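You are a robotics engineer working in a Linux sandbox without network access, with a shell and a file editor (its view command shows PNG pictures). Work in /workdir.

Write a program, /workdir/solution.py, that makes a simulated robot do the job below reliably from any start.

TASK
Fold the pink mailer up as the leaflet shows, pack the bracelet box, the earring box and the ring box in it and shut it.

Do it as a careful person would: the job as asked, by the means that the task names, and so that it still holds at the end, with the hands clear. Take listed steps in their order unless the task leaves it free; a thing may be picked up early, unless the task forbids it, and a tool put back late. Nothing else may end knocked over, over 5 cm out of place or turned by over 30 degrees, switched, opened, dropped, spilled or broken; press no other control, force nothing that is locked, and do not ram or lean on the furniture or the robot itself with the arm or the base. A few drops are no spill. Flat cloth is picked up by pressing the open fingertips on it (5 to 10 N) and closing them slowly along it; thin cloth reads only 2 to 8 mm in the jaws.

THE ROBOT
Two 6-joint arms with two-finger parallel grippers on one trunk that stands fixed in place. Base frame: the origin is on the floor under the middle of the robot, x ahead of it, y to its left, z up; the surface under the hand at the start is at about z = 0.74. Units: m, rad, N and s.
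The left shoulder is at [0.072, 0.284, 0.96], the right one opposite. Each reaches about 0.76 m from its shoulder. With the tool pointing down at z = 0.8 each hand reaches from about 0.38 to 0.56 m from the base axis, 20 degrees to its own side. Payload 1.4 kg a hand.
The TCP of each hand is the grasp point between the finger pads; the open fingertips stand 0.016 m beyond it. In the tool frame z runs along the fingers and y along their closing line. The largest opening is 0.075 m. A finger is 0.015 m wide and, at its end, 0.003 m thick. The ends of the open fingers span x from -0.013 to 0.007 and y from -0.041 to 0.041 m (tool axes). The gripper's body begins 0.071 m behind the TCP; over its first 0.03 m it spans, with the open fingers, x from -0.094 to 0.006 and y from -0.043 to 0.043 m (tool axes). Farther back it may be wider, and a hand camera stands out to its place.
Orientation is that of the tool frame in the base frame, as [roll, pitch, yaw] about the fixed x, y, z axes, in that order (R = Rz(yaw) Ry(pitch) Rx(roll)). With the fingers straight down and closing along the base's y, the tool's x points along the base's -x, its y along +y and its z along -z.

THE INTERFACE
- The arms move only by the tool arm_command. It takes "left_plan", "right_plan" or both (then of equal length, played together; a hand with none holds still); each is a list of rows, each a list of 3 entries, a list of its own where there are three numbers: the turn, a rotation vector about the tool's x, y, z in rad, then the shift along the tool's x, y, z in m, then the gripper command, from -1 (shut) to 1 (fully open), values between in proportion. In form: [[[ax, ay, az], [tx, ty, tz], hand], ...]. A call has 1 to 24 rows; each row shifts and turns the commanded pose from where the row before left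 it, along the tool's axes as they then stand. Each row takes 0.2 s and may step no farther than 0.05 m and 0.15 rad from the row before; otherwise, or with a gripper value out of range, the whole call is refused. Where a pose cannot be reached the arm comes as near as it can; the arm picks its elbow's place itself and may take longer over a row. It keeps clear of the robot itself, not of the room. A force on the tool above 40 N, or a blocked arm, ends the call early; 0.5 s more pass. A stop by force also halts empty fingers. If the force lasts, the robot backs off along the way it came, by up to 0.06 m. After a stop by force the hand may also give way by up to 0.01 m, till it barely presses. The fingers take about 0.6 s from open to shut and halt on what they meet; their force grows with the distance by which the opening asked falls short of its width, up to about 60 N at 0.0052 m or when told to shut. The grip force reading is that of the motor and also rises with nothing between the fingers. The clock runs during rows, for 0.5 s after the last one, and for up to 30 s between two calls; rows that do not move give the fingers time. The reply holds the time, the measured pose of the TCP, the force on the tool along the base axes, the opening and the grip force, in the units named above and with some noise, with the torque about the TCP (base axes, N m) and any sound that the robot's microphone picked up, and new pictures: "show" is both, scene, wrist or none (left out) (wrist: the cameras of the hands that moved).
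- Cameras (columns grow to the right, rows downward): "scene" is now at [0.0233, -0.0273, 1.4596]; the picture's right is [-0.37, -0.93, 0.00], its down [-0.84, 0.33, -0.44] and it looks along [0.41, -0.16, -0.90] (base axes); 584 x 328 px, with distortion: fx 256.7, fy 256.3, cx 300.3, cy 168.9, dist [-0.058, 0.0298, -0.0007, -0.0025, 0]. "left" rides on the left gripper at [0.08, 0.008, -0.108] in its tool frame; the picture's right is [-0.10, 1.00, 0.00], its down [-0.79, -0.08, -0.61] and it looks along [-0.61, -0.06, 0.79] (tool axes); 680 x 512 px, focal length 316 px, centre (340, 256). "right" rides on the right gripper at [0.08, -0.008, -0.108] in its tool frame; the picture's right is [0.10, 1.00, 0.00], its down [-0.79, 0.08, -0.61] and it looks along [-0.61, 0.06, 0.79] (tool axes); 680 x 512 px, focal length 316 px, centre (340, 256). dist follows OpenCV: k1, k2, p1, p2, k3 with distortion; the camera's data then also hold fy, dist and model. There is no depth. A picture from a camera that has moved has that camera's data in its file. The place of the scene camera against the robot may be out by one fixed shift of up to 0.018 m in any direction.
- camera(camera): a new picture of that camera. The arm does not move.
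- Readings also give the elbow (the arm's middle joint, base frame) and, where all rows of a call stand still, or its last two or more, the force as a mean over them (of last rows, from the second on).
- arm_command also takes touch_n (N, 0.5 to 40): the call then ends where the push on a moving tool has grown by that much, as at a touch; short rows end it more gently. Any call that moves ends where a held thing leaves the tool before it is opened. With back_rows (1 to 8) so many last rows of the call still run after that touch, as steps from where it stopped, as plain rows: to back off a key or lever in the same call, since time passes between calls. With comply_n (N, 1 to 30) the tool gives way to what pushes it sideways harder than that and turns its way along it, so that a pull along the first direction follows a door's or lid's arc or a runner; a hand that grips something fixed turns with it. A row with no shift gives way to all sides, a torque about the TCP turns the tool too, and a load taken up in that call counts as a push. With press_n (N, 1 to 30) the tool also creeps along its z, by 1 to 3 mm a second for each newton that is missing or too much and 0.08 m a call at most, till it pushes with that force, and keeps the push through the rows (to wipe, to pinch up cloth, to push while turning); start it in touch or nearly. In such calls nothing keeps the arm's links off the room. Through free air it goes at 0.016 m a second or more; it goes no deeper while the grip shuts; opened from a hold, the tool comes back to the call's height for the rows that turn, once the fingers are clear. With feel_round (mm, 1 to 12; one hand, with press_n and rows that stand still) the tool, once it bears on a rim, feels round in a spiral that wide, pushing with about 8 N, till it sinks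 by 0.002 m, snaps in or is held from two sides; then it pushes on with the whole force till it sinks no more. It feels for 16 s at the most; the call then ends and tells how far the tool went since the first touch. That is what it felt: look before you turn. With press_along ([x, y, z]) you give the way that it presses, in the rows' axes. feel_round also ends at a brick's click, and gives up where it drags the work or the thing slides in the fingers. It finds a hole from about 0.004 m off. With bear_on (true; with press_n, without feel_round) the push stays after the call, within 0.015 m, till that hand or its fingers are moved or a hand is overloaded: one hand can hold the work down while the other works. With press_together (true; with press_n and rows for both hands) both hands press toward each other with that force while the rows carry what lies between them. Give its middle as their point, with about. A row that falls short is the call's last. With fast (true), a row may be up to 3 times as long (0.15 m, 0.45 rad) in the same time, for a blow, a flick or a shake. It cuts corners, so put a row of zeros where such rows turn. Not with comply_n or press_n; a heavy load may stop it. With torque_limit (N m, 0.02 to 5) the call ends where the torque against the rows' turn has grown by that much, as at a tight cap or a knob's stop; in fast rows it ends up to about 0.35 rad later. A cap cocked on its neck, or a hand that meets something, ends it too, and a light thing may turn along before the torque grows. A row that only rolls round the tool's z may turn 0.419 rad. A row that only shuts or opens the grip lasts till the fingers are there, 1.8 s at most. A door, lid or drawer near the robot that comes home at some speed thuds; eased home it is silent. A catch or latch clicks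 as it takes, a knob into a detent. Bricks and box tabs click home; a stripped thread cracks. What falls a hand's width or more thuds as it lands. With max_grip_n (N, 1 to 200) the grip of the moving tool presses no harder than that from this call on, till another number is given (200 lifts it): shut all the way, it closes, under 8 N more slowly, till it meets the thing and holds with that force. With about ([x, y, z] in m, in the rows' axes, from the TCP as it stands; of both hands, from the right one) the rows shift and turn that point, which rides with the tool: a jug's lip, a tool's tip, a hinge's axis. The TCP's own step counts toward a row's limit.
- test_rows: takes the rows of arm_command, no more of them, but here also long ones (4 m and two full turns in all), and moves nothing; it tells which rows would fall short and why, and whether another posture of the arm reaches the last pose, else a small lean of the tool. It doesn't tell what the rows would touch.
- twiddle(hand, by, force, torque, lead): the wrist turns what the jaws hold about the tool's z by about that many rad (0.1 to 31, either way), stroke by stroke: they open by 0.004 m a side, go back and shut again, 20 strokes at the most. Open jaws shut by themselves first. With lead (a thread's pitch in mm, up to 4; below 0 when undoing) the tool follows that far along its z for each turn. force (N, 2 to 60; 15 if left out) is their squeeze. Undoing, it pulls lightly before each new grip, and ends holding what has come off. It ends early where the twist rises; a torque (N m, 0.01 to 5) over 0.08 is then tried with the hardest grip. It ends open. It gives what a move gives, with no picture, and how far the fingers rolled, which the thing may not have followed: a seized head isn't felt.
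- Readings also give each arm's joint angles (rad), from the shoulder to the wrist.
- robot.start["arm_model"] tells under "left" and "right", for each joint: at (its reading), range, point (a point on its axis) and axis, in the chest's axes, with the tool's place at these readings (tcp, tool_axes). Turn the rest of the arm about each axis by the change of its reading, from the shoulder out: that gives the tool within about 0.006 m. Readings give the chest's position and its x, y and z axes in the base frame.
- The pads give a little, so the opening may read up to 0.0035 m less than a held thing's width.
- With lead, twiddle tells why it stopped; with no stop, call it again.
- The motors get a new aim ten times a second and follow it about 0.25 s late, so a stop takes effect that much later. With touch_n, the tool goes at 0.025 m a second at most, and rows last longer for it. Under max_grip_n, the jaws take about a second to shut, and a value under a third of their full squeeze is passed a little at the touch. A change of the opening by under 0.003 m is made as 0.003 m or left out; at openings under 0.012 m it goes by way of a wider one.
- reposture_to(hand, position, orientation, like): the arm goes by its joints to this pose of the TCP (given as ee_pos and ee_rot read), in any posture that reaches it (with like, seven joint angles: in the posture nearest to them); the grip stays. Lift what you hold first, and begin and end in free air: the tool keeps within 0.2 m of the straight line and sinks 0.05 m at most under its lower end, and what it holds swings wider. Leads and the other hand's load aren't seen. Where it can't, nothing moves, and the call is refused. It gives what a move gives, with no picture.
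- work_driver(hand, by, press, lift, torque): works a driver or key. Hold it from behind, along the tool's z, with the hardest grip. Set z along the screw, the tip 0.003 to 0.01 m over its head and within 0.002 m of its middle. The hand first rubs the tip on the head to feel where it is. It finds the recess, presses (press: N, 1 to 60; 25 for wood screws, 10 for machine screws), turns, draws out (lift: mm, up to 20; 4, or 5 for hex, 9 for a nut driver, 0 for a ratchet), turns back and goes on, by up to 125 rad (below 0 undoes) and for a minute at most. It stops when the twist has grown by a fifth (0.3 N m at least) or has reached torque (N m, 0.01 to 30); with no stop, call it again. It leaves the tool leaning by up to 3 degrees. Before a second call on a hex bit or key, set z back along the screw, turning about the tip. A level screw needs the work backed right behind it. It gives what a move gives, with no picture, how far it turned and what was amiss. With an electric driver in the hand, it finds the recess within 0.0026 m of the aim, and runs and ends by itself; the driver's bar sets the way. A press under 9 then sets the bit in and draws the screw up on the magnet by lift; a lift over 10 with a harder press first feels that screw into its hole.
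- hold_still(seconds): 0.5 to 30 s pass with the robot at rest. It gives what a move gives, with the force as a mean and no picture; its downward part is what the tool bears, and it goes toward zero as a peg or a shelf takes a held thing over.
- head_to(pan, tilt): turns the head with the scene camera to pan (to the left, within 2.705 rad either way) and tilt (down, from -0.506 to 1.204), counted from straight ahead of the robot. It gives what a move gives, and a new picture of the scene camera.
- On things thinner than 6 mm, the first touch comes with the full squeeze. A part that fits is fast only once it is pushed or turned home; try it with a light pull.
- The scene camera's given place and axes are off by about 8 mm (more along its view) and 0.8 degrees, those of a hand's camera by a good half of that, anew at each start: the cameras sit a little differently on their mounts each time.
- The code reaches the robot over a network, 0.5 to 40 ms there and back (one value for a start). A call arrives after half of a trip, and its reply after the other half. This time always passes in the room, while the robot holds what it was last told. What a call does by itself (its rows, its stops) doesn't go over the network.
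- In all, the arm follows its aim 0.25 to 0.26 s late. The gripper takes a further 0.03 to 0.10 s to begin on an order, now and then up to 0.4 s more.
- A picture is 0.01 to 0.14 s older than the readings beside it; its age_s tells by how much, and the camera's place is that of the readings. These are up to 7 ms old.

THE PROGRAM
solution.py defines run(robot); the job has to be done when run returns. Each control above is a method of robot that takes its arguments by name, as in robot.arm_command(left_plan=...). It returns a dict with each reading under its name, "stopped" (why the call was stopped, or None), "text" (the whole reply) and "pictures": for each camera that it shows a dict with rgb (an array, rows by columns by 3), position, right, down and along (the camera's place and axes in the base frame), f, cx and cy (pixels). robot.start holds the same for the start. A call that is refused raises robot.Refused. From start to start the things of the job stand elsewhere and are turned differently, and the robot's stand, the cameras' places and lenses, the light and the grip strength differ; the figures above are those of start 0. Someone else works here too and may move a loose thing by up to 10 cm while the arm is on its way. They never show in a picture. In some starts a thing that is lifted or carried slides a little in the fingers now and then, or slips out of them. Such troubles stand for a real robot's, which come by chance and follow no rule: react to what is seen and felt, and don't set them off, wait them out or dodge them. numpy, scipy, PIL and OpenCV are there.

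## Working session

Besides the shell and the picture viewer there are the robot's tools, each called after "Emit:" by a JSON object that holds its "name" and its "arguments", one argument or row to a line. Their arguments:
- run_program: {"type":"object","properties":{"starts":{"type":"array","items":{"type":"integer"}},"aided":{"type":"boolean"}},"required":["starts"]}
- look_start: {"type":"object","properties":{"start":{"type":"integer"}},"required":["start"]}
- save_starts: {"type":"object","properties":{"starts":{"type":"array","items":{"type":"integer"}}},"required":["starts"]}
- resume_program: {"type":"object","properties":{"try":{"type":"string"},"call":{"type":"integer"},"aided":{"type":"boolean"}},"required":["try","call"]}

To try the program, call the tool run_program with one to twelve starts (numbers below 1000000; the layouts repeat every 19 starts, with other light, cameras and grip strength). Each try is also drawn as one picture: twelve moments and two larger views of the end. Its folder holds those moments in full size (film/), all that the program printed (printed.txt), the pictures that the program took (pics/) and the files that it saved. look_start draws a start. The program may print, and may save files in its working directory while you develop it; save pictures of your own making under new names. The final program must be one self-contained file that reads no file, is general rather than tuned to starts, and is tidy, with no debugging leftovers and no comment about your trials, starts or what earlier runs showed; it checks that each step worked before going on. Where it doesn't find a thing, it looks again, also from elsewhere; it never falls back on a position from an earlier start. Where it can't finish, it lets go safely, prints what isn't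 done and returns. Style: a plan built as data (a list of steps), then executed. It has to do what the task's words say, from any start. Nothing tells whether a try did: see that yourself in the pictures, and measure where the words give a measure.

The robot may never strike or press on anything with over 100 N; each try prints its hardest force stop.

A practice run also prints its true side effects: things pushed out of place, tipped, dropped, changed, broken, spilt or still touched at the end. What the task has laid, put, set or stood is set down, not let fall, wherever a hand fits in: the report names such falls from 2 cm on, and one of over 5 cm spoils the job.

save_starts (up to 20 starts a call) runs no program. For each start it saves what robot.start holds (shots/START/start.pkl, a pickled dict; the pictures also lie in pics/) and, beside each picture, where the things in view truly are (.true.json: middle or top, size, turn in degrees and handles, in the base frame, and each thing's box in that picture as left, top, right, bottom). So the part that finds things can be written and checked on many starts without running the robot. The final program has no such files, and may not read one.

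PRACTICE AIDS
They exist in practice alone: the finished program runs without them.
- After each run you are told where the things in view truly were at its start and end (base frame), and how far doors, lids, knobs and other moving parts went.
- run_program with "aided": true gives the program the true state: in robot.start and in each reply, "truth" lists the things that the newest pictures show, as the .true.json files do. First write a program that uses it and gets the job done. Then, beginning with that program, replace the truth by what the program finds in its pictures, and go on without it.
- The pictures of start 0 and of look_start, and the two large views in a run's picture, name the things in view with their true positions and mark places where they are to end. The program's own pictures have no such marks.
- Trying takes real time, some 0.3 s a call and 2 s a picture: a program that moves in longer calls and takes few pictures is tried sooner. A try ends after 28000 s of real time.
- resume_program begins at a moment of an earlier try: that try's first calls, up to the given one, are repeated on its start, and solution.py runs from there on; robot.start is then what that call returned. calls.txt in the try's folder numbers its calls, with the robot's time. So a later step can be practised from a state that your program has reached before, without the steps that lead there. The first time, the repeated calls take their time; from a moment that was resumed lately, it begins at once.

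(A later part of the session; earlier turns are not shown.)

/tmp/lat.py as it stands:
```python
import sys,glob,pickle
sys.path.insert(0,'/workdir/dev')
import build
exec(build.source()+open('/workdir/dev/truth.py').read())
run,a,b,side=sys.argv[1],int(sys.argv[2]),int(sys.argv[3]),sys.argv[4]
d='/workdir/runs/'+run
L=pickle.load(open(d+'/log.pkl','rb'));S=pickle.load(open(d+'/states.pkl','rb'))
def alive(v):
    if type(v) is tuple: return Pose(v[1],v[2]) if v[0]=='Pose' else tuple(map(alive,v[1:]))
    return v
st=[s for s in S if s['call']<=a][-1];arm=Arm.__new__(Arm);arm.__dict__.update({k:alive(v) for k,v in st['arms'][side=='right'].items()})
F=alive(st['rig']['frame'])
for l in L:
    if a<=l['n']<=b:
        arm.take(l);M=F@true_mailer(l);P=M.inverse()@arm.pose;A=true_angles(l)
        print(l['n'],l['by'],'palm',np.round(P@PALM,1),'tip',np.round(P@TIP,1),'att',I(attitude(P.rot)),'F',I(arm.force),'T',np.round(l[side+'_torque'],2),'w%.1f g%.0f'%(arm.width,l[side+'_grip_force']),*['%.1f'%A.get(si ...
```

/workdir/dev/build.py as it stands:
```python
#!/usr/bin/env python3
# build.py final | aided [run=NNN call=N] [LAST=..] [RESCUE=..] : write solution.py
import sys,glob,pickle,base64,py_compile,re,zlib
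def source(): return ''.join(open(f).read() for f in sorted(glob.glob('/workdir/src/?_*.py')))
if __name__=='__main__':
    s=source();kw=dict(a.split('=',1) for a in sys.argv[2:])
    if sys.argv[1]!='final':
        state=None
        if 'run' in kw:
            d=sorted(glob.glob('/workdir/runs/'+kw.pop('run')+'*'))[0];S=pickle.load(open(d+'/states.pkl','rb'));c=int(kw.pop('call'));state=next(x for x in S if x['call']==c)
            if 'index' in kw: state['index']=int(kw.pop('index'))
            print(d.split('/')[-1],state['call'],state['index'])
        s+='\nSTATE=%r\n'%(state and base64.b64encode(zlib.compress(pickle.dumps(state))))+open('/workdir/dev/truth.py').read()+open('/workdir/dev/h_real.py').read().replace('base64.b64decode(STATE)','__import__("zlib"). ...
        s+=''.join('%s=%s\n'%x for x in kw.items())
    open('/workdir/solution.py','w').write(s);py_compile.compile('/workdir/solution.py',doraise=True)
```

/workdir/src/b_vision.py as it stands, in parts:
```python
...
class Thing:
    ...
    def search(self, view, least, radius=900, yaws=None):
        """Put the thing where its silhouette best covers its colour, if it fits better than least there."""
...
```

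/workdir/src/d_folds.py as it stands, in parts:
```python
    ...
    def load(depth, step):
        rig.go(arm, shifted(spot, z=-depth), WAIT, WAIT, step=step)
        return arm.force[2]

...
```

View /tmp/a.png

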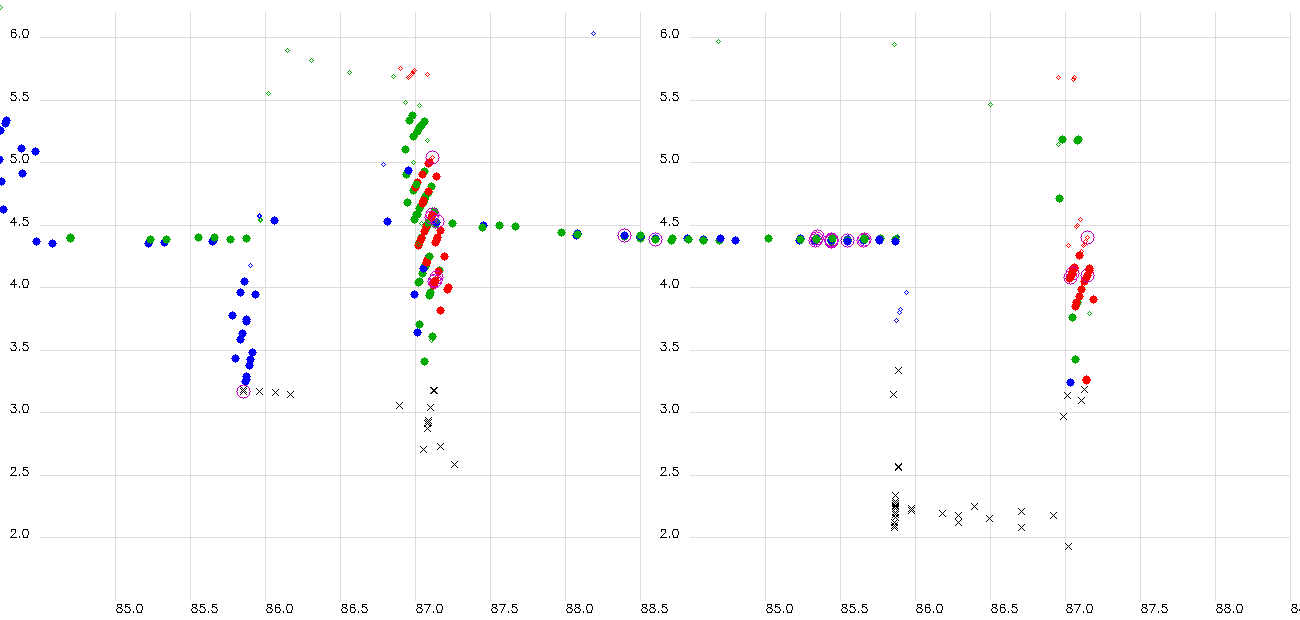

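```bash
cd /workdir; python3 /tmp/lat.py 073_start49 336 351 left; echo; n=$(grep -A14 "roll the left" runs/073_start41/dev.txt | grep roll_over | head -1 | awk '{print $1}'); python3 /tmp/lat.py 073_start41 $n $((n+7)) left; echo;  python3 /tmp/lat.py 073_start38 211 222 right; grep -c leant runs/073*/dev.txt | tr '\n' ' '; grep -h leant runs/073*/dev.txt | sed 's/.*[0-9]s //' | cut -c1-200 | head
```

```text
336 roll_over palm [-43.3  85.3  80.2] tip [18.4 81.2 32.4] att -4,-48,2 F -2,1,4 T [-0.1  0.1 -0. ] w35.1 g1 88.4 91.0 55.3 b0
337 roll_over palm [-40.9  89.   74.9] tip [21.9 90.  28.3] att 1,-49,1 F -5,4,11 T [ 0.1  0.2 -0.1] w8.6 g52 90.0 69.0 111.1 b0
338 latch palm [-40.3  87.5  70.8] tip [22.7 88.7 24.5] att 1,-49,1 F -4,3,10 T [-0.   0.1 -0.1] w12.0 g6 90.1 69.0 107.0 b0
339 latch palm [-45.4  91.2  60.8] tip [17.1 91.5 13.7] att 0,-49,2 F 1,-3,26 T [0.3 2.3 0.4] w11.2 g2 89.7 70.0 107.2 b0
340 latch palm [-46.1  91.5  59.5] tip [16.2 91.7 12.2] att 0,-48,1 F 0,1,25 T [-0.3  1.4 -0.1] w10.7 g22 89.8 70.0 107.4 b0
341 latch palm [-46.8  93.3  57.9] tip [15.3 93.5 10.4] att 0,-48,1 F 5,-6,25 T [0.8 1.6 0.4] w8.8 g39 89.9 71.7 108.4 b0
342 latch palm [-48.4  92.   56.7] tip [13.8 91.6  9.2] att -1,-48,1 F 2,0,29 T [-0.2  1.6 -0.1] w12.5 g0 89.8 69.7 108.7 b0
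343 latch palm [-48.3  92.   56.9] tip [13.7 91.7  9.1] att 0,-48,1 F 0,1,28 T [-0.2  1.5 -0.1] w12.5 g0 89.8 69.7 108.7 b0
344 latch palm [-47.8  93.8  56.4] tip [14.2 93.2  8.8] att -1,-48,1 F 2,-1,30 T [-0.3  1.8 -0.5] w10.1 g22 90.0 69.5 109.0 b0
345 latch palm [-48.2  93.3  56.7] tip [13.8 92.6  9. ] att -1,-48,0 F 1,2,29 T [-0.5  1.5 -0.6] w9.6 g39 89.9 69.5 109.1 b0
346 latch palm [-48.2  93.2  56.7] tip [13.9 92.7  9.1] att 0,-48,1 F 1,-1,30 T [-0.3  1.7 -0.2] w12.5 g0 89.8 69.6 109.1 b0
347 latch palm [-48.4  93.1  56.6] tip [13.7 92.6  9.1] att -1,-48,1 F -1,2,30 T [-0.3  1.6 -0.1] w12.5 g0 89.8 69.6 109.1 b0
348 latch palm [-48.   93.3  56.9] tip [14.  92.6  9.1] att -1,-48,1 F -1,4,28 T [-0.6  1.  -0.6] w11.2 g9 90.4 68.8 109.9 b0
349 latch palm [-48.   93.9  57. ] tip [14.  93.2  9.3] att -1,-48,-1 F 3,-2,26 T [ 0.4  1.4 -0.2] w8.6 g52 89.9 71.9 108.3 b0
350 latch palm [-47.9  93.7  56.4] tip [14.1 93.   8.8] att -1,-48,1 F 1,-1,33 T [-0.3  1.9 -0.2] w12.5 g0 89.8 69.6 108.9 b0
351 latch palm [-47.7  93.7  56.9] tip [14.3 93.2  9.2] att -1,-48,1 F -1,2,28 T [-0.3  1.5 -0. ] w12.5 g0 89.8 69.6 108.9 b0

306 roll_over palm [-40.6  83.5  81.5] tip [21.3 78.5 33.9] att -5,-48,2 F -1,1,3 T [-0.2 -0.  -0. ] w34.3 g0 88.6 98.0 46.1 b0
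307 roll_over palm [-37.5  87.4  74.4] tip [25.2 87.2 27.6] att 0,-49,0 F -2,2,7 T [0.2 0.3 0.2] w8.3 g58 90.0 68.1 111.9 b0
308 latch palm [-37.1  86.   71.5] tip [26.1 86.2 25.5] att 0,-50,1 F -5,0,11 T [-0.2 -0.  -0. ] w12.4 g8 90.3 69.4 105.5 b0
309 latch palm [-40.3  90.9  60.9] tip [22.9 91.4 14.8] att 0,-50,1 F 0,0,25 T [-0.6  1.2  0.1] w11.7 g5 89.7 69.9 106.4 b0
310 latch palm [-41.7  92.7  58.3] tip [21.3 93.2 11.9] att 0,-49,0 F -2,0,25 T [-0.4  1.   0.4] w9.9 g10 89.8 69.6 108.9 b0
311 latch palm [-42.1  94.7  57.3] tip [20.9 95.  10.9] att 0,-49,0 F 5,-7,29 T [0.5 2.1 0.8] w8.5 g58 89.9 71.3 108.8 b0
312 latch palm [-43.3  94.6  55.7] tip [19.2 94.7  8.7] att 0,-49,0 F -1,1,27 T [-0.7  1.1  0.1] w12.6 g0 89.6 89.1 90.8 b0
313 latch palm [-38.7  89.   68.4] tip [23.6 88.7 21.1] att 0,-48,1 F 0,-1,-3 T [-0.1 -0.1 -0. ] w12.6 g0 89.5 88.5 90.8 b0

211 roll_over palm [-44.3 -84.3  81.4] tip [ 18.  -80.   34.2] att 4,-48,-3 F -3,0,2 T [ 0.1 -0.  -0.1] w34.4 g1 89.9 10.0 132.9 b92
212 roll_over palm [-37.8 -88.   73.5] tip [ 24.9 -88.   26.7] att 0,-49,0 F -2,-1,4 T [-0.2 -0.2 -0.1] w8.0 g60 90.5 55.9 123.4 b92
213 back_wall_upright palm [-37.3 -88.7  73.6] tip [ 25.4 -88.2  26.7] att 0,-49,0 F -4,-2,4 T [-0.  0. -0.] w8.0 g60 90.5 56.7 122.7 b91
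214 back_wall_upright palm [-38.  -88.3  73.6] tip [ 24.7 -88.5  26.7] att 0,-49,0 F -2,-3,3 T [-0. -0. -0.] w8.0 g60 90.5 56.8 122.6 b91
215 latch palm [-37.5 -87.3  68.2] tip [ 25.2 -86.7  21.4] att 1,-49,0 F 0,0,4 T [ 0.  0. -0.] w12.0 g3 90.4 54.4 121.1 b82
216 latch palm [-42.4 -89.8  60.3] tip [ 20.3 -89.2  13.6] att 0,-49,0 F 0,1,20 T [-0.3  1.3 -0.2] w11.6 g1 90.2 64.9 112.2 b82
217 latch palm [-43.8 -90.6  58.1] tip [ 19.2 -90.7  11.7] att 0,-49,-1 F -1,-1,26 T [-0.1  1.1  0. ] w8.9 g18 90.1 67.2 112.7 b82
218 latch palm [-45.4 -90.5  56. ] tip [ 17.3 -90.4   9.1] att 0,-49,0 F 3,2,26 T [-0.3  1.5  0.1] w8.4 g60 90.0 69.0 111.1 b82
219 latch palm [-46.3 -90.3  55.1] tip [ 16.5 -89.7   8.4] att 1,-49,-1 F 6,3,26 T [-0.3  1.6 -0. ] w13.1 g0 90.0 69.4 109.3 b82
220 latch palm [-46.3 -90.6  54.5] tip [ 16.7 -89.2   8.2] att 1,-49,0 F 6,2,28 T [-0.3  1.6 -0. ] w13.1 g0 89.9 69.6 109.1 b82
221 latch palm [-46.6 -90.9  54.1] tip [ 16.4 -90.3   7.7] att 1,-49,-1 F 0,0,30 T [-0.2  1.2 -0.1] w9.9 g8 89.8 69.5 109.3 b82
222 latch palm [-41.2 -90.1  64.3] tip [ 24.8 -87.9  22.4] att 2,-53,-1 F -2,-2,11 T [-0.2  0.9  0.1] w8.6 g39 90.0 67.7 112.3 b83
runs/073_start28/dev.txt:2 runs/073_start34/dev.txt:0 runs/073_start35/dev.txt:0 runs/073_start38/dev.txt:2 runs/073_start40/dev.txt:0 runs/073_start41/dev.txt:0 runs/073_start43/dev.txt:2 runs/073_start48/dev.txt:1 runs/073_start49/dev.txt:0 runs/073_start50/dev.txt:0 runs/073_start52/dev.txt:2 runs/073_start56/dev.txt:0 raise_back_wall  r(17,-66,55) F(8,-1,6) w0.0 g37  the left forearm leant on something, up to 5 N :: 315,-29,-7 b=135 lid=-32
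raise_back_wall  r(91,-67,67) F(-3,1,3) w0.0 g38  the left forearm leant on something, up to 8 N :: 316,-29,-7 b=77 lid=-14
raise_back_wall  r(17,-67,53) F(6,-2,6) w0.0 g42  the left forearm leant on something, up to 4 N :: 321,-59,-9 b=135 lid=-32
raise_back_wall  r(89,-68,67) F(-3,1,2) w0.0 g42  the left forearm leant on something, up to 7 N :: 321,-59,-9 b=76 lid=-14
raise_back_wall  r(17,-67,51) F(8,0,4) w0.0 g40  the left forearm leant on something, up to 4 N :: 310,-45,-5 b=136 lid=-30
raise_back_wall  r(89,-69,66) F(-4,3,2) w0.0 g40  the left forearm leant on something, up to 10 N :: 312,-46,-4 b=80 lid=-14
raise_back_wall  r(88,-66,68) F(-3,1,1) w0.0 g39  the left forearm leant on something, up to 7 N :: 329,-42,-8 b=78 lid=-15
raise_back_wall  r(16,-65,56) F(5,-2,5) w0.0 g40  the left forearm leant on something, up to 5 N :: 311,-41,-6 b=135 lid=-30
raise_back_wall  r(91,-67,69) F(-5,2,2) w0.0 g40  the left forearm leant on something, up to 9 N :: 314,-43,-6 b=81 lid=-13
```

```bash
cd /workdir; for f in dev/folds_old[1-6].py dev/folds.py /tmp/src_070/d_folds.py; do echo "== $f"; awk '/^def latch/{p=1;print;next} p&&/^(def|@)/{exit} p' $f | cut -c1-200; done | head -80; grep -l "click" runs/0[0-6]*/printed.txt runs/0[0-6]*/dev.txt 2>/dev/null | tr '\n' ' ' | sed 's/runs\///g'
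```

```text
== dev/folds_old1.py
== dev/folds_old2.py
== dev/folds_old3.py
== dev/folds_old4.py
== dev/folds_old5.py
== dev/folds_old6.py
== dev/folds.py
== /tmp/src_070/d_folds.py
def latch(rig, arm):
    """Press the doubled wall down with the palm till its tabs click into the base."""
    astride, clicks = partial(astride_wall, arm), rig.clicks
    for _ in range(3):
        rig.go(arm, astride(71, 15), WAIT, astride(66, 15), WAIT)
        rig.go(arm, astride(66), WAIT, WAIT, WAIT, WAIT, max_grip_n=9)
        for force in (14, 22, 28, 33, 37):
            rig.go(arm, astride(64, 0, force), WAIT)
            if arm.force[2] > 31 or rig.clicks > clicks and force > 25:
                break
        rig.go(arm, astride(69))
        if rig.clicks > clicks:
            break
    rig.go(arm, astride(69, 50), WAIT, WAIT, astride(150, 50), max_grip_n=200)


057_start13/printed.txt 060_start13/printed.txt 061_start13/printed.txt 069_start6/dev.txt 
```

```bash
cd /workdir; cat dev/all.sh; wc dev/h_local.py dev/sim.py; sed -n 1,200p dev/sim.py | cut -c1-260
```

```text
#!/bin/bash
# all.sh "layouts" args...
L=$1; shift
for k in $L; do echo $k; done | xargs -P2 -I{} sh -c 'f=185; case {} in 2|3|4|6|11|12|13|18) f=250;; esac; ./h_local.py layout={} front=$f '"$*"' > /tmp/all_{}.txt 2>&1'
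for k in $L; do echo "== $k"; cat /tmp/all_$k.txt; done
   64   309  4719 dev/h_local.py
  156   682 14384 dev/sim.py
  220   991 19103 total
# my own rough model of the robot and the blank, for planning
import mujoco,pickle,numpy as np,cv2
from scipy.spatial import ConvexHull
from scipy.spatial.transform import Rotation as Rot
import core; from core import *
exec(open('/workdir/dev/panels.py').read())
S=lambda a:' '.join('%.6g'%v for v in np.ravel(a))
def box(x0,x1,y0,y1,z0,z1): return np.array([(x,y,z) for x in(x0,x1) for y in(y0,y1) for z in(z0,z1)],float)
def rod(a,b,r):
    d=unit(b-a);u=unit(np.cross(d,(.3,.5,.8)));v=np.cross(d,u);t=np.linspace(0,2*np.pi,10)[:-1]
    ring=r*(np.outer(np.cos(t),u)+np.outer(np.sin(t),v));return np.r_[a+ring,b+ring]
def sl(z,x0,x1,t): return [(x,y,z) for x in(x0,x1) for y in(0,t)]
FING=[np.array(sl(16,-6,6,3)+sl(4,-13,6.5,5),float),np.array(sl(4,-13,6.5,5)+sl(-25,-41,7,12),float),np.array(sl(-25,-41,7,12)+sl(-45,-74,7,22)+sl(-62,-94,7,22),float)]
STIFF={'front wall':20,'back wall':20,'lid':18,'tuck flap':10,'ear':6.0,'wing':6.5,'wall top':19}
PARTS=('body','motor','cam','wrist','wrist2','p1','m1','p2','m2')
class Refused(Exception): pass
class Sim:
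    Refused=Refused
    def __init__(s,mailer=(380,0,0),rest={},muf=.8,muc=.5,err=0,seed=0,latched=(),neg=-170,boxes=(),upper={},top=14.5,hard=.03,gsm=6e-7):
        STIFF['wall top']=top;s.hard=hard
        st=pickle.load(open('/workdir/shots/13/start.pkl','rb'));s.start=st;s.nbox=len(boxes);s.rng=np.random.default_rng(seed);s.err=err
        core.Arm.SAG=np.zeros(6);s.arms={k:Arm(k,st) for k in('left','right')};meshes=[];s.shapes={}
        def geom(name,v,fr,col,ct=1,ca=1,mass=0,pr=0):
            meshes.append(f'<mesh name="{name}" vertex="{S(v/1e3)}"/>');s.shapes[name]=(v,ConvexHull(v).simplices,col)
            return f'<geom name="{name}" type="mesh" mesh="{name}" friction="{fr} .002 0" contype="{ct}" conaffinity="{ca}" mass="{mass}" priority="{pr}"/>'
        W='';act='';eq=''
        for k,a in s.arms.items():
            K=k[0].upper();ct,ca=(2,5) if k=='left' else (4,3);P=a.points;T=a.tool;col=(200,160,120) if k=='left' else (120,180,120)
            G=lambda n,v,fr=.6:geom(K+n,v,fr,col,ct,ca,pr=2)
            cen=np.r_[(P[:4]+P[1:5])/2,[P[5],T@(-40,0,-100)]]
            for j in range(6):
                W+=f'<body name="{K}{j}" gravcomp="1"><inertial pos="{S(cen[j]/1e3)}" mass="{max(.2,a.MASSES[j])}" diaginertia=".002 .002 .002"/><joint name="{K}{j}" pos="{S(P[j]/1e3)}" axis="{S(a.axes[j])}" armature="{.03 if j<3 else .004}" damping="{(6,12,6,
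                act+=f'<position joint="{K}{j}" kp="{(100,250,100,20,17,10)[j]}"/>'
                if j==1: W+=G('upper',rod(P[1],P[2],38))
                if j==2: W+=G('fore',rod(P[2]+(P[3]-P[2])*.1,P[3],35))
                if j==3: W+=G('wrist',rod(P[3]-a.axes[3]*35,P[3]+a.axes[3]*35,32))+G('wrist2',rod(P[4]-a.axes[4]*10,P[4]+a.axes[4]*70,30))
            W+=G('body',T@box(-94,6,-47,47,-85,-62))+G('motor',T@rod(vec(-44,0,-85),vec(-44,0,-195),28))+G('cam',T@(box(-21,21,-21,21,-21,21)@ry(-37).T+(88,8*a.sign,-118)))+G('bar',T@rod(vec(-20,0,-140),vec(80,0,-140),7))
            for n,g in(('p',1),('m',-1)):
                W+=f'<body name="{K}{n}" gravcomp="1"><inertial pos="{S(T@(0,0,-40)/1e3)}" mass=".1" diaginertia="1e-4 1e-4 1e-4"/><joint name="{K}{n}" type="slide" axis="{S(T.rot[:,1]*g)}" range="0 .0375" armature=".5" damping="60" solreflimit=".004 1"/>'
                W+=''.join(G(n+str(i),T@(f*(1,g,1)),muf) for i,f in enumerate(FING))+'</body>'
            act+=f'<position joint="{K}p" kp="40000" forcerange="-120 120"/>';eq+=f'<joint joint1="{K}p" joint2="{K}m" solref=".003 1" solimp=".99 .999 .001"/>'
            W+='</body>'*6
        def panel(n):
            par,c,u,o=PANELS[n];v=np.array([(x,y,z) for x,y in o for z in(0,3)]);area=ConvexHull(o).volume
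            if n.endswith('ear'): v[:,0]=np.sign(v[:,0])*np.maximum(abs(v[:,0]),60.2)
            k=next((v_ for k_,v_ in STIFF.items() if n.endswith(k_)),12.3)*.0573
            j='<freejoint/>' if not par else f'<joint name="{n}" pos="{S(c/1e3)}" axis="{S(np.cross(u,UP))}" stiffness="{k}" damping="{k*.012}" frictionloss="{k*.01}" solimpfriction=".9999 .9999 .001" solreffriction=".004 1" armature="5e-5" range="{np.radians(
            return f'<body name="{n}">'+j+geom(n,v,muc,(190,150,240),mass=area*gsm*(1.5 if not par else 1))+''.join(panel(m) for m in PANELS if PANELS[m][0]==n)+'</body>'
        W+=panel('base')+geom('table',box(180,900,-600,600,700,740),.65,(150,200,220),pr=1)
        for i,(sz,at) in enumerate(boxes): W+=f'<body name="box{i}" pos="{S(np.array(at[:3])/1e3)}" euler="0 0 {np.radians(at[3])}"><freejoint/>'+geom('box%d'%i,box(*np.outer(sz,(-.5,.5)).ravel()),.5,(200,200,0),mass=.03)+'</body>'
        ex=""+"".join(f'<exclude body1="base" body2="{d} inner wall"/>' for d in('left','right'))
        s.m=m=mujoco.MjModel.from_xml_string(f'<mujoco><compiler angle="radian"/><option timestep=".001" integrator="implicitfast" cone="elliptic" impratio="10"/><default><geom solref=".003 1" solimp=".97 .995 .001"/></default><asset>{"".join(meshes)}</asset><
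        s.d=d=mujoco.MjData(m);s.d2=mujoco.MjData(m);s.names=[n for n in PANELS if n!='base'];s.hq=np.array([m.joint(n).qposadr[0] for n in s.names]);s.bq=m.jnt_qposadr[m.body('base').jntadr[0]]
        M=on_table(*mailer);d.qpos[s.bq:s.bq+7]=np.r_[M.at/1e3,Rot.from_matrix(M.rot).as_quat(scalar_first=True)]
        r0=np.array([rest.get(n,0) for n in s.names],float);d.qpos[s.hq]=np.radians(r0);s.hj=np.array([m.joint(n).id for n in s.names]);s.hd=m.jnt_dofadr[s.hj];s.k0=m.jnt_stiffness[s.hj].copy();s.c=np.where(r0>75,.65,.55);s.set=np.array([upper.get(n,r) for n,r
        for i,(k,a) in enumerate(s.arms.items()):
            q=a.solve(Pose((250,a.sign*380,976),DOWN),a.joints)[0];s.cmd[k]=[a.chain(q)[0],q,75.];s.off[k]=s.rng.normal(size=6)*err*vec(.12,.1,.12,.15,.15,.3)
            d.qpos[8*i:8*i+8]=np.r_[np.radians(q-a.zero+s.off[k]),.0375,.0375];d.ctrl[7*i:7*i+7]=d.qpos[8*i:8*i+7]
        s.run(300);s.start=dict(st,**s.reply(),local=s);s.start['pictures']=st['pictures'];s.touch={}
    def run(s,n,goal=None):
        m,d=s.m,s.d
        if goal is not None: d.ctrl[6::7]=np.where(goal[6::7]>d.qpos[6:16:8],np.maximum(d.ctrl[6::7],d.qpos[6:16:8]),d.ctrl[6::7])
        c0=d.ctrl.copy();f=np.zeros(6)
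        for i in range(0,n,10):
            if goal is not None:
                c=c0+(goal-c0)*(i+10)/n;c[6::7]=d.ctrl[6::7]+np.clip(goal[6::7]-d.ctrl[6::7],-.0007,.0007);d.ctrl[:]=c
            q=d.qpos[s.hq];y=.216;s.peak=np.maximum(s.peak,np.degrees(q))
            qd=np.degrees(q);s.set=np.where(qd-10.5>s.set,qd-10.5,np.where(qd+10.5<s.c*s.set*.5,(qd+10.5)/np.where(qd>-10.5,s.c*.5,1),s.set));s.worn=np.maximum(s.worn,abs(s.set));s.c=np.minimum(.65,s.c+.00012*((s.set>3)&(qd>s.set+5)))
            band=.6+.059*s.worn;kk=s.k0*(10.5+s.hard*s.worn)/(10.5+(1-s.c)*s.worn+2*band-1.2)
            m.qpos_spring[s.hq]=np.radians(s.c*s.set-np.sign(s.set)*(band-.6));m.jnt_stiffness[s.hj]=kk;m.dof_frictionloss[s.hd]=kk*np.radians(band)
            for side in('left','right'):
                ix=[s.names.index(side+n) for n in(' outer wall',' wall top',' inner wall')]
                if side not in s.latched and q[ix[1]]+q[ix[2]]+q[ix[0]]>4.67 and q[ix[1]]>1.4: s.latched.add(side);s.heard='heard: click, click'
                if side in s.latched:
                    m.qpos_spring[s.hq[ix]]=np.radians([89.6,84,95.5])
                    for j in ix: m.joint(s.names[j]).stiffness=6;m.joint(s.names[j]).damping=.1
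            mujoco.mj_step(m,d,10)
            if i%50==0:
                for j in range(d.ncon):
                    a,b=sorted((m.geom(d.contact[j].geom1).name,m.geom(d.contact[j].geom2).name))
                    if a=='table' or b=='table' and a[0] not in 'LR' or a=='base' and b[:3]=='box': continue
                    mujoco.mj_contactForce(m,d,j,f)
                    if f[0]>.3: s.touch[a,b]=max(s.touch.get((a,b),0),f[0])
    def reply(s):
        d=s.d;o=dict(stopped=None,text='',pictures={},time_s=d.time,dry2=1)
        for i,(k,a) in enumerate(s.arms.items()):
            q=np.degrees(d.qpos[8*i:8*i+6])+a.zero-s.off[k];T,P,A=a.chain(q);J=np.r_[np.cross(A,(T.at-P)/1e3).T,A.T]
            o.update({k+'_ee_pos':T.at/1e3,k+'_ee_rot':Rot.from_matrix(T.rot).as_euler('xyz'),k+'_joint angles':np.insert(np.radians(q),2,0),k+'_width':2*d.qpos[8*i+6],k+'_wrist_force':-np.linalg.solve(J.T,d.actuator_force[7*i:7*i+6])[:3],k+'_torque':-np.linal
        R=d.body('base').xmat.reshape(3,3)
        o['truth']=[dict(name='pink mailer',centre=d.body('base').xpos.copy(),yaw=np.degrees(np.arctan2(R[1,0],R[0,0]))-90,tilt=np.degrees(np.arccos(min(1,R[2,2]))))]+[dict(name='pink mailer '+n,now=np.degrees(d.qpos[j]),pivot=d.xanchor[s.m.joint(n).id].copy()
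        for i,n in zip(range(s.nbox),('bracelet box','earring box','ring box')):
            b=d.body('box%d'%i);R=b.xmat.reshape(3,3);o['truth'].append(dict(name=n,centre=b.xpos.copy(),yaw=np.degrees(np.arctan2(R[1,0],R[0,0])),tilt=np.degrees(np.arccos(min(1,R[2,2])))))
        return o
    def reposture_to(s,hand,position,orientation,like):
        T=Pose(1e3*np.array(position),Rot.from_euler('xyz',orientation).as_matrix());a=s.arms[hand];i=list(s.arms).index(hand);q=a.solve(T,s.cmd[hand][1])[0];s.cmd[hand][:2]=T,q
        goal=s.d.ctrl.copy();goal[7*i:7*i+6]=np.radians(q-a.zero+s.off[hand]);s.run(500,goal);return s.reply()
    bear={};heard=''
    def arm_command(s,show=None,max_grip_n=None,press_n=None,bear_on=False,**kw):
        s.bear={k:v for k,v in s.bear.items() if k+'_plan' not in kw}
        if press_n: s.bear.update({k:(press_n+2,s.cmd[k][0].rot@np.array(kw['press_along'])) for k in s.arms if k+'_plan' in kw})
        o=s.rows(show,max_grip_n,**kw)
        if press_n and not bear_on: s.bear={k:v for k,v in s.bear.items() if k+'_plan' not in kw}
        return o
    def rows(s,show,max_grip_n,**kw):
        n=max(len(kw.get(k+'_plan',[])) for k in s.arms);text=''
        for r in range(n):
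            goal=s.d.ctrl.copy();shut=False
            for i,(k,a) in enumerate(s.arms.items()):
                if k in s.bear:
                    s.cmd[k][0]=s.cmd[k][0].shifted(s.bear[k][1]*np.clip(.2*(s.bear[k][0]+s.reply()[k+'_wrist_force']@s.bear[k][1]),-4,4));s.cmd[k][1]=a.solve(*s.cmd[k][:2])[0];goal[7*i:7*i+6]=np.radians(s.cmd[k][1]-a.zero+s.off[k])
                if k+'_plan' in kw:
                    if max_grip_n and (s.cmd[k][2]>0 or 2*max_grip_n>-s.m.actuator_forcerange[7*i+6,0]): s.m.actuator_forcerange[7*i+6]=(-2*min(60,max_grip_n),120)
                    t,sh,g=kw[k+'_plan'][r];assert np.linalg.norm(t)<=.15 and np.linalg.norm(sh)<=.05
                    T=s.cmd[k][0]@Pose(1e3*np.array(sh),exp_rot(np.degrees(t)));q,e=a.solve(T,s.cmd[k][1]);w=(g+1)*37.5
                    shut|=w!=s.cmd[k][2] and np.linalg.norm(sh)<1e-5 and np.linalg.norm(t)<1e-4;s.cmd[k]=[T,q,w]
                    if e>2: text='out of reach'
                    goal[7*i:7*i+7]=np.r_[np.radians(q-a.zero+s.off[k]),(w if w else -5)/2e3]
            s.run(700 if shut else 200,goal)
            s.d2.qpos[:]=s.d.qpos;s.d2.qpos[:6]=goal[:6];s.d2.qpos[8:14]=goal[7:13];mujoco.mj_kinematics(s.m,s.d2)
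            for nm,(v,_,_) in s.shapes.items():
                if nm[0] in'LR' and nm[1:] not in('upper','fore'):
                    b=s.d2.body(s.m.geom(nm).bodyid[0]);w=v@b.xmat.reshape(3,3).T+b.xpos*1e3;cam=nm[1:] in('cam','bar');w=w[w[:,2]<(845 if cam else 890)]
                    if len(w) and w[:,0].min()<(156 if cam else 184): s.touch[nm,'KEEP']=max(s.touch.get((nm,'KEEP'),0),(156 if cam else 184)-w[:,0].min())
            near=min((1e3*mujoco.mj_geomDistance(s.m,s.d2,s.m.geom('L'+a).id,s.m.geom('R'+b).id,.03,None) or 30,a,b) for a in PARTS for b in PARTS)
            if near[0]<20: s.touch['L'+near[1],'R'+near[2]+'!']=max(s.touch.get(('L'+near[1],'R'+near[2]+'!'),0),20-near[0])
        s.run(400,goal);o=s.reply();o['text']=text+s.heard;s.heard=''
        if show: s.snap()
        return o
    def camera(s,camera): return s.reply()
    def hold_still(s,seconds): s.run(int(min(seconds,10)*1000));return s.reply()
    def head_to(s,**k): return s.reply()
    def contacts(s):
        ab=lambda n:n if n[0] in 'LR' else ''.join(w[0] for w in n.split()) if ' ' in n else n
        t=' '.join('%s~%s:%.0f'%(ab(a),ab(b),f) for (a,b),f in sorted(s.touch.items()));s.touch={};return t
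    def snap(s,tag=''):
        tri=[];d=s.d
        for n,(v,fs,col) in s.shapes.items():
            if n in('table','plate') or n[1:] in('upper','fore','wrist','wrist2'): continue
            b=d.body(s.m.geom(n).bodyid[0]);w=v@b.xmat.reshape(3,3).T+b.xpos*1e3;tri+=[(w[f],col) for f in fs]
        s.shots.append((tri,d.body('base').xpos*1e3))
    def picture(s,views=((200,30),),size=230,span=380,cols=6):
        ims=[];c=s.shots[0][1]+(0,0,70)
        for i,(tri,_) in enumerate(s.shots):
            col_=[]
            for az,el in views:
                e=rz(az)@ry(-el)@vec(1,0,0);r=unit(np.cross(UP,e));R=np.array([r,np.cross(r,e),e]);im=np.full((size,size,3),235,np.uint8);zb=np.full((size,size),-1e9)
                for w,col in tri:
                    p=(w-c)@R.T*size/span;p[:,:2]+=size/2;n=np.cross(p[1]-p[0],p[2]-p[0])
                    if abs(n[2])<1e-6: continue
                    mk=np.zeros((size,size),np.uint8);cv2.fillConvexPoly(mk,(p[:,:2]*16).astype(np.int32),1,shift=4);y,x=np.nonzero(mk)
                    z=np.clip(p[0,2]-(n[0]*(x-p[0,0])+n[1]*(y-p[0,1]))/n[2],p[:,2].min(),p[:,2].max());ok=z>zb[y,x];zb[y[ok],x[ok]]=z[ok]
                    im[y[ok],x[ok]]=np.array(col)*(.5+.5*abs(unit(n)@unit(vec(.4,-.6,.7))))
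                col_.append(im)
            im=np.vstack(col_);cv2.putText(im,str(i),(3,14),0,.5,(0,0,0),1);ims.append(im)
        cols=min(cols,len(ims));ims+=[ims[0]*0]*(-len(ims)%cols)
        cv2.imwrite('/tmp/a.png',np.vstack([np.hstack(ims[i:i+cols]) for i in range(0,len(ims),cols)]))
```

```bash
cd /workdir; for f in runs/069*/dev.txt runs/07[01]_*/dev.txt; do python3 - $f <<'E'
import sys,re
L=open(sys.argv[1]).read().split('\n');out=[]
for x in L:
    m=re.search(r'roll the (\w+) side',x)
    if m: S=m[1][0].upper();out.append('\n  '+S)
    if ' latch ' in x and '#' not in x and 'repo' not in x:
        g=lambda k:(re.search(S+k+r'=(-?\d+)',x) or [0,'-'])[1]
        out.append('F%s/w%s/t%s%s'%(re.search(r'F\(-?\d+,-?\d+,(-?\d+)',x)[1],re.search(r' w([\d.]+)',x)[1],g('t'),'*' if 'click' in x else '!' if 'stopped' in x else ''))
if out: print(sys.argv[1].split('/')[1],' '.join(out))
E
done
```

```text
069_start6 
  R F3/w15/t- F5/w8/t- F19/w8/t- F26/w8/t- F25/w8/t- F32/w8/t- F-5/w8/t- F4/w15/t- F2/w9/t- F19/w9/t- F27/w9/t- F24/w9/t- F32/w9/t- F-2/w9/t- F4/w15/t- F4/w9/t- F22/w9/t- F25/w9/t- F26/w9/t- F31/w9/t- F-1/w9/t-* F-4/w50/t- 
  L F5/w15/t- F3/w11/t- F14/w9/t- F26/w9/t- F29/w10/t- F31/w10/t- F-2/w9/t- F4/w15/t- F2/w9/t- F22/w9/t- F26/w9/t- F30/w9/t- F34/w9/t- F-4/w9/t-* F-3/w50/t-
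070_start15 
  R F4/w14/t51 F1/w9/t58 F15/w9/t61 F24/w9/t65 F23/w9/t68 F31/w9/t73 F36/w9/t76 F-1/w9/t77 F3/w15/t71 F0/w9/t71 F21/w9/t71 F26/w9/t71 F28/w9/t72 F36/w9/t72 F-1/w9/t73 F4/w15/t65 F1/w9/t66 F21/w9/t69 F24/w9/t75 F28/w9/t78 F34/w9/t80* F0/w9/t83 F-3/w50/t82 
  L F5/w15/t46 F3/w10/t54 F24/w9/t61 F26/w9/t61 F36/w9/t61 F-6/w9/t62 F4/w15/t54 F1/w9/t58 F22/w9/t66 F25/w9/t75 F28/w9/t78 F33/w10/t81* F-3/w9/t82 F-3/w50/t81
070_start4 
  R F4/w15/t52 F4/w10/t58 F24/w8/t59 F25/w8/t60 F27/w8/t60 F37/w8/t60 F-4/w8/t60 F1/w13/t54 F0/w8/t58 F22/w8/t60 F25/w8/t60 F30/w8/t61 F36/w8/t61 F0/w8/t61 F3/w15/t56 F5/w9/t60 F21/w9/t62 F24/w9/t65 F26/w9/t67 F36/w9/t69 F-2/w9/t69 F-5/w50/t45
071_start1 
  R F6/w11.0/t56 F23/w11.8/t59 F24/w11.8/t63 F9/w9.1/t65! F25/w9.1/t66 F28/w9.1/t68 F32/w8.7/t68 F27/w12.5/t70 F31/w12.5/t70 F26/w9.9/t69 F29/w9.9/t69 F30/w8.7/t70 F28/w12.5/t78 F29/w12.5/t82* F-2/w12.5/t92 F-4/w74.9/t92 
  L F11/w17.9/t79 F16/w14.1/t72 F24/w13.7/t72 F24/w11.8/t70 F28/w11.0/t70 F32/w10.6/t70 F27/w12.2/t70 F29/w12.2/t70 F28/w11.0/t69 F30/w11.0/t69 F30/w10.6/t69 F31/w13.3/t70 F26/w13.3/t70 F29/w11.0/t69 F30/w11.0/t69 F28/w10.3/t69 F-6/w8.7/t70 F-3/w74.9/t69
071_start6 
  R F6/w11.0/t56 F24/w11.6/t59 F25/w11.6/t64 F25/w8.7/t66 F27/w8.4/t68 F28/w8.7/t69 F31/w12.5/t69 F27/w12.5/t70 F9/w9.6/t71! F27/w8.4/t72 F29/w8.4/t73 F30/w8.7/t73 F31/w11.9/t84* F-1/w11.9/t86 F-4/w75.1/t86 
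  L F15/w14.5/t72 F12/w13.6/t71 F21/w13.6/t71 F23/w11.6/t70 F28/w11.3/t70 F29/w11.0/t70 F33/w12.8/t70 F26/w12.8/t70 F30/w11.3/t69 F29/w11.0/t70 F29/w10.7/t70 F31/w13.3/t70 F26/w13.6/t70 F29/w10.7/t70 F31/w10.7/t70 F28/w10.4/t70 F-6/w8.7/t75 F-3/w74.8/t75Traceback (most recent call last):
  File "<stdin>", line 8, in <module>
TypeError: 'NoneType' object is not subscriptable
```

```bash
cd /workdir; f=runs/073_start35/dev.txt; n=$(grep -n "TROUBLE" $f | head -1 | cut -d: -f1); sed -n "$((n-7)),$((n+9))p" $f | cut -c1-210; python3 - <<'E'
import pickle,re
for s in (35,41,49,52):
    L=pickle.load(open('/workdir/runs/073_start%d/log.pkl'%s,'rb'))
    for l in L:
        if 'out of reach' in l['text']: print(s,l['n'],l['by'],[x[:330] for x in l['text'].split('\n') if 'out of reach' in x],l['left_joint angles'],l['right_joint angles'])
E
```

```text
    102 263s pinned repo l(-26,32,97) F(0,-1,0) w0.0 g42   :: 318,-34,-11 b=23
    103 268s survey  l(-10,216,150) F(-4,0,-1) w0.0 g42 r(-10,-206,136) F(0,-1,-3) w0.0 g39 s+r+l  :: 318,-34,-11 
   survey 2s #103 M 318,-34,-11 err [-1.8 -0.2  0.1] Li=15 Ri=19 Rw=22 | b=24 f=17 
 268s #103 [4] raise the back wall (try 0)
    104 274s pinned  l(-16,20,6) F(-4,5,20) w0.0 g42   :: 318,-34,-11 
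    105 276s pinned  l(-16,20,6) F(-4,3,15) w0.0 g42   :: 318,-35,-11 
    106 279s raise_back_wall  r(197,-105,120) F(0,-1,4) w0.0 g38  right hand out of reach, approached as far as the arm can: row 10 (row 10: joint 5 at its end (1 is at the sho :: 318,-35,-11 
   TROUBLE a hand fell short of its way
    107 281s let_go  l(-40,46,74) F(2,-3,-2) w0.0 g42   :: 320,-36,-11 
    108 282s let_go repo l(-41,47,74) F(-1,2,0) w0.0 g42   :: 320,-36,-11 
    109 284s let_go  r(198,-172,127) F(5,-4,-2) w0.0 g38   :: 320,-36,-11 
    110 284s let_go repo r(198,-172,127) F(-3,2,2) w0.0 g38   :: 320,-36,-11 
    111 287s let_go  l(-68,75,139) F(1,-2,-2) w0.0 g42   :: 320,-36,-11 
    112 287s let_go repo l(-67,75,139) F(-2,1,-2) w0.0 g42   :: 320,-36,-11 
    113 289s let_go  r(197,-236,139) F(-5,6,2) w0.0 g39   :: 320,-36,-11 
    114 290s let_go repo r(197,-235,139) F(-1,1,1) w0.0 g39   :: 320,-36,-11 
    115 292s survey  l(-10,201,130) F(-3,1,-1) w0.0 g42 r(25,-206,135) F(2,-2,-2) w0.0 g39 s+r+l right hand out of reach, approached as far as the arm can: row 6 (row 6: the arm would meet the robot's body;  ::
35 106 raise_back_wall ['right hand out of reach, approached as far as the arm can: row 10 (row 10: joint 5 at its end (1 is at the shoulder); short by 0.022 m and 0.07 rad)'] [0.965, 0.492, 0.0, 2.323, -0.265, 1.517, -0.768] [-0.148, 0.867, 0.0, 1.78, -0.216, 0.047, 0.375]
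35 115 survey ["right hand out of reach, approached as far as the arm can: row 6 (row 6: the arm would meet the robot's body; short by 0.033 m and 0.0 rad)"] [0.361, -0.173, 0.0, 2.456, 0.344, 1.192, -1.286] [-0.524, 0.614, 0.0, 2.187, 1.225, 0.229, -1.216]
35 118 let_go ["right hand out of reach, approached as far as the arm can: row 3 (row 3: the arm would meet the robot's body; short by 0.012 m and 0.0 rad)"] [0.251, -0.379, 0.0, 2.318, 0.735, 1.138, -1.396] [-0.531, 0.614, 0.0, 2.185, 1.237, 0.234, -1.237]
35 119 let_go ["right hand out of reach, approached as far as the arm can: row 3 (row 3: the arm would meet the robot's body; short by 0.015 m and 0.0 rad)"] [0.251, -0.379, 0.0, 2.318, 0.735, 1.138, -1.396] [-0.531, 0.614, 0.0, 2.185, 1.237, 0.234, -1.237]
41 48 approach ['right hand out of reach, approached as far as the arm can: row 13 (row 13: the arm would meet the other arm; short by 0.007 m and 0.017 rad)'] [0.22, 0.129, 0.0, 2.08, 0.819, 1.145, 0.363] [0.89, 0.92, 0.0, 1.147, 1.098, 1.522, 0.504]
41 52 approach ['right hand out of reach, approached as far as the arm can: row 13 (row 13: the arm would meet the other arm; short by 0.005 m and 0.0 rad)'] [0.215, 0.126, 0.0, 2.075, 0.827, 1.145, 0.358] [0.89, 0.941, 0.0, 1.112, 1.122, 1.538, 0.497]
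49 48 approach ['left hand out of reach, approached as far as the arm can: row 14 (row 14: the arm would meet the other arm; short by 0.024 m and 0.035 rad)'] [0.796, 1.044, 0.0, 0.925, 0.944, 1.744, 0.757] [0.178, 0.45, 0.0, 1.644, 0.997, 1.133, 0.237]
49 52 approach ['left hand out of reach, approached as far as the arm can: row 14 (row 14: the arm would meet the other arm; short by 0.027 m and 0.035 rad)'] [0.796, 1.052, 0.0, 0.899, 0.976, 1.752, 0.756] [0.178, 0.456, 0.0, 1.637, 0.998, 1.133, 0.237]
49 399 let_go ["left hand out of reach, approached as far as the arm can: row 5 (row 5: the arm would meet the robot's body; short by 0.009 m and 0.0 rad)"] [0.967, 0.141, 0.0, 2.372, 0.058, 2.264, 0.84] [0.469, 0.483, 0.0, 1.874, 0.595, 1.155, -0.935]
52 259 let_go ["right hand out of reach, approached as far as the arm can: row 6 (row 6: the arm would meet the robot's body; short by 0.006 m and 0.0 rad)"] [0.108, 0.429, 0.0, 1.689, 0.927, 0.869, 1.606] [0.857, 0.079, 0.0, 2.541, -0.098, 2.208, 0.731]
```

```bash
cd /workdir; for s in 28 48; do f=runs/073_start$s/dev.txt; echo == $s; for n in $(grep -n "TROUBLE" $f | cut -d: -f1); do sed -n "$((n-8)),$((n-1))p" $f | cut -c1-190; echo; done; done
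```

```text
== 28
    83 194s pinch_up  r(0,-191,45) F(-2,-1,-2) w74.7 g0   :: 348,17,32 Ri=15
    84 197s survey  l(52,210,149) F(1,-1,-3) w0.0 g34 r(-71,-205,149) F(-7,0,-1) w0.0 g39 s+r+l  :: 348,17,32 Ri=15
   survey 2s #84 M 348,17,32 err [-0.4 -0.2  0.4] Li=19 Ri=15 |  
 197s #84 [1] slide the mailer into place (try 0)
    85 206s pinned  l(-1,53,5) F(1,1,10) w0.0 g34   :: 348,17,32 
    86 208s pinned  l(-1,53,4) F(0,1,14) w0.0 g34   :: 348,17,32 
    87 210s slide_by_flap  r(48,-223,21) F(-25,-3,13) w28.5 g0   :: 348,17,32 
    88 211s slide_by_flap  r(60,-233,9) F(4,1,-5) w30.0 g0  stopped in row 2 (right hand): the force on the tool passed its limit at 40 N (the readings are from after the :: 348,17,32 

    95 222s let_go  r(13,-317,123) F(6,0,0) w58.0 g0   :: 348,17,32 
    96 223s let_go repo r(14,-317,121) F(11,-2,-1) w58.0 g0   :: 348,17,32 
    97 227s survey  l(63,207,150) F(-4,-1,-1) w0.0 g34 r(-80,-199,150) F(-5,0,-1) w0.0 g40 s+r+l  :: 348,17,32 
   survey 1s #97 M 348,17,32 err [-0.5 -0.   0.4] Li=19 Ri=15 |  
 227s #97 [1] slide the mailer into place (try 1)
    98 234s pinned  l(-1,52,5) F(0,1,12) w0.0 g35   :: 348,17,32 
    99 236s pinned  l(-1,52,5) F(0,0,10) w0.0 g34   :: 348,17,32 
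    100 239s slide_by_flap  r(48,-225,21) F(-3,0,0) w30.0 g0  stopped in row 8 (right hand): the force on the tool passed its limit at 40 N (the readings are from after the :: 348,17,32 

== 48
    93 226s pinch_up  r(182,-105,3) F(-8,-3,16) w56.1 g7   :: 327,-35,-8 Rw=8
    94 227s pinch_up  r(184,-107,9) F(-7,-2,17) w49.9 g6   :: 327,-35,-8 Rw=16
    95 230s pinch_up  r(186,-100,23) F(0,4,9) w44.4 g9   :: 328,-37,-8 Rw=48
    96 233s pinch_up  r(155,-108,46) F(4,2,-2) w75.0 g0   :: 324,-34,-8 Rw=15
    97 236s survey  l(-11,216,150) F(-1,-1,-2) w0.0 g39 r(-10,-215,151) F(-4,1,-2) w0.0 g36 s+r+l  :: 324,-34,-8 Rw=15
   survey 2s #97 M 324,-34,-8 err [-0.7 -0.5  0.3] Li=20 Ri=16 Rw=15 |  
 236s #97 [3] crease the front wall (try 0)
    98 242s pinned  l(-80,46,9) F(0,1,-1) w0.0 g0  stopped in row 19 (left hand): the force on the tool passed its limit at 40 N (the readings are from after the :: 324,-34,-8 
```

```bash
cd /workdir; python3 - <<'E'
import pickle,re,numpy as np
for s,ns in ((28,(87,88,100)),(48,(98,))):
    L=pickle.load(open('/workdir/runs/073_start%d/log.pkl'%s,'rb'))
    for l in L:
        if l['n'] in ns:
            side='right' if s==28 else 'left'
            print(s,l['n'],[x[:260] for x in l['text'].split('\n') if not re.match(r'(left|right)_|chest|head|time',x)],l[side+'_ee_pos'],l[side+'_joint angles'],l[side+'_elbow'],l[side+'_torque'])
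a=pickle.load(open('/workdir/shots/13/start.pkl','rb'))['arm_model'];print(a['right']['range'],a['left']['range'])
E
grep "front " runs/073_start{28,48}/dev.txt | head -2 | cut -c1-60; sed -n '/^ 2[0-9][0-9]s #10[0-9]/,+14p' runs/073_start28/dev.txt | cut -c1-130 | head -40; sed -n '/#10[0-9] \[3\]/,+4p' runs/073_start48/dev.txt | cut -c1-130|head -5
```

```text
28 87 ["right joints allow a turn about the tool's z of: [0.0, -1.571]"] [0.508, -0.1569, 0.7735] [0.065, 1.501, 0.0, 0.391, 1.45, 0.716, -0.422] [0.3429, -0.2821, 0.9791] [-0.16, -4.2, 0.18]
28 88 ["right joints allow a turn about the tool's z of: [0.0, -1.571]", 'stops so far: 1, the hardest at 40 N', 'stopped in row 2 (right hand): the force on the tool passed its limit at 40 N (the readings are from after the stop); the commanded pose is now the measured one'] [0.5226, -0.159, 0.7617] [0.056, 1.635, 0.0, 0.15, 1.491, 0.71, -0.386] [0.3429, -0.284, 0.943] [0.19, -0.99, -0.06]
28 100 ["right joints allow a turn about the tool's z of: [0.349, -1.571]", 'stops so far: 2, the hardest at 40 N', 'stopped in row 8 (right hand): the force on the tool passed its limit at 40 N (the readings are from after the stop); the commanded pose is now the measured one'] [0.5093, -0.158, 0.7738] [0.066, 1.492, 0.0, 0.396, 1.449, 0.717, -0.48] [0.3431, -0.281, 0.9811] [0.08, -0.21, -0.06]
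48 98 ["left joints allow a turn about the tool's z of: [0.524, -1.222]", 'stops so far: 1, the hardest at 40 N', 'stopped in row 19 (left hand): the force on the tool passed its limit at 40 N (the readings are from after the stop); the commanded pose is now the measured one'] [0.2502, 0.0265, 0.7645] [0.822, 0.396, 0.0, 2.405, -0.086, 1.101, -0.799] [0.143, 0.2107, 1.204] [0.0, -0.05, 0.03]
[[-2.58309, 3.01942], [-1.53589, 2.05949], [0.0, 0.0], [0.03491, 3.05433], [-1.53589, 1.53589], [0.03491, 3.10669], [-2.05949, 2.05949]] [[-2.58309, 3.01942], [-1.53589, 2.05949], [0.0, 0.0], [0.03491, 3.05433], [-1.53589, 1.53589], [0.03491, 3.10669], [-2.05949, 2.05949]]
runs/073_start28/dev.txt:   front 207.5 L [ 1.4 -0.5 -0.2 -1
runs/073_start28/dev.txt: 342s #144 [3] crease the front wal
 255s #109 [1] slide the mailer into place (try 2)
    110 262s pinned  l(-2,51,5) F(0,1,13) w0.0 g34   :: 348,17,32 
    111 264s pinned  l(-2,51,5) F(-2,3,13) w0.0 g34   :: 348,17,32 
    112 267s slide_by_flap  r(45,-222,18) F(-9,2,1) w29.7 g0   :: 348,17,32 
    113 268s slide_by_flap  r(38,-192,30) F(9,-2,-3) w30.0 g0   :: 348,17,32 Ri=24
    114 270s slide_by_flap  r(39,-192,30) F(3,0,0) w2.1 g52   :: 349,16,32 Ri=31 Rt=6
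    115 272s pinned  l(0,60,101) F(1,-1,-3) w0.0 g34   :: 349,16,32 Ri=31 Rt=6
    116 272s pinned repo l(0,60,100) F(0,-1,0) w0.0 g34   :: 349,16,32 Ri=31 Rt=6
    117 276s slide_by_flap  l(63,207,150) F(-3,-1,-1) w0.0 g34   :: 348,16,32 Ri=31 Rt=6
    118 280s tow  r(-148,-185,30) F(2,-1,0) w2.1 g51   :: 312,-22,-9 Ri=30 Rt=5
    119 282s slide_by_flap  r(37,-222,76) F(0,-1,-4) w30.1 g0   :: 313,-22,-9 Ri=21
    120 284s survey  l(-10,215,151) F(-4,0,0) w0.0 g35 r(-9,-214,150) F(-2,1,-2) w0.0 g38 s+r+l  :: 313,-22,-9 Ri=21
   survey 1s #120 M 313,-22,-9 err [-0.1 -0.8  0.1] Li=19 Ri=21+3 |  
 284s #120 [3] lift the edge of the right wing (try 0)
    121 288s approach  r(165,-109,42) F(-2,0,1) w63.0 g0 r  :: 313,-22,-9 
 255s #105 [3] crease the front wall (try 1)
    106 261s pinned  l(-80,46,7) F(0,2,12) w0.0 g0   :: 324,-34,-8 
    107 263s pinned  l(-81,46,7) F(-2,8,18) w0.0 g0   :: 324,-34,-8 
    108 266s lift_by_wing  r(185,-137,21) F(0,-1,3) w35.0 g0   :: 324,-34,-8 
    109 267s lift_by_wing  r(183,-107,18) F(5,-2,-3) w35.0 g0   :: 324,-34,-8 
```

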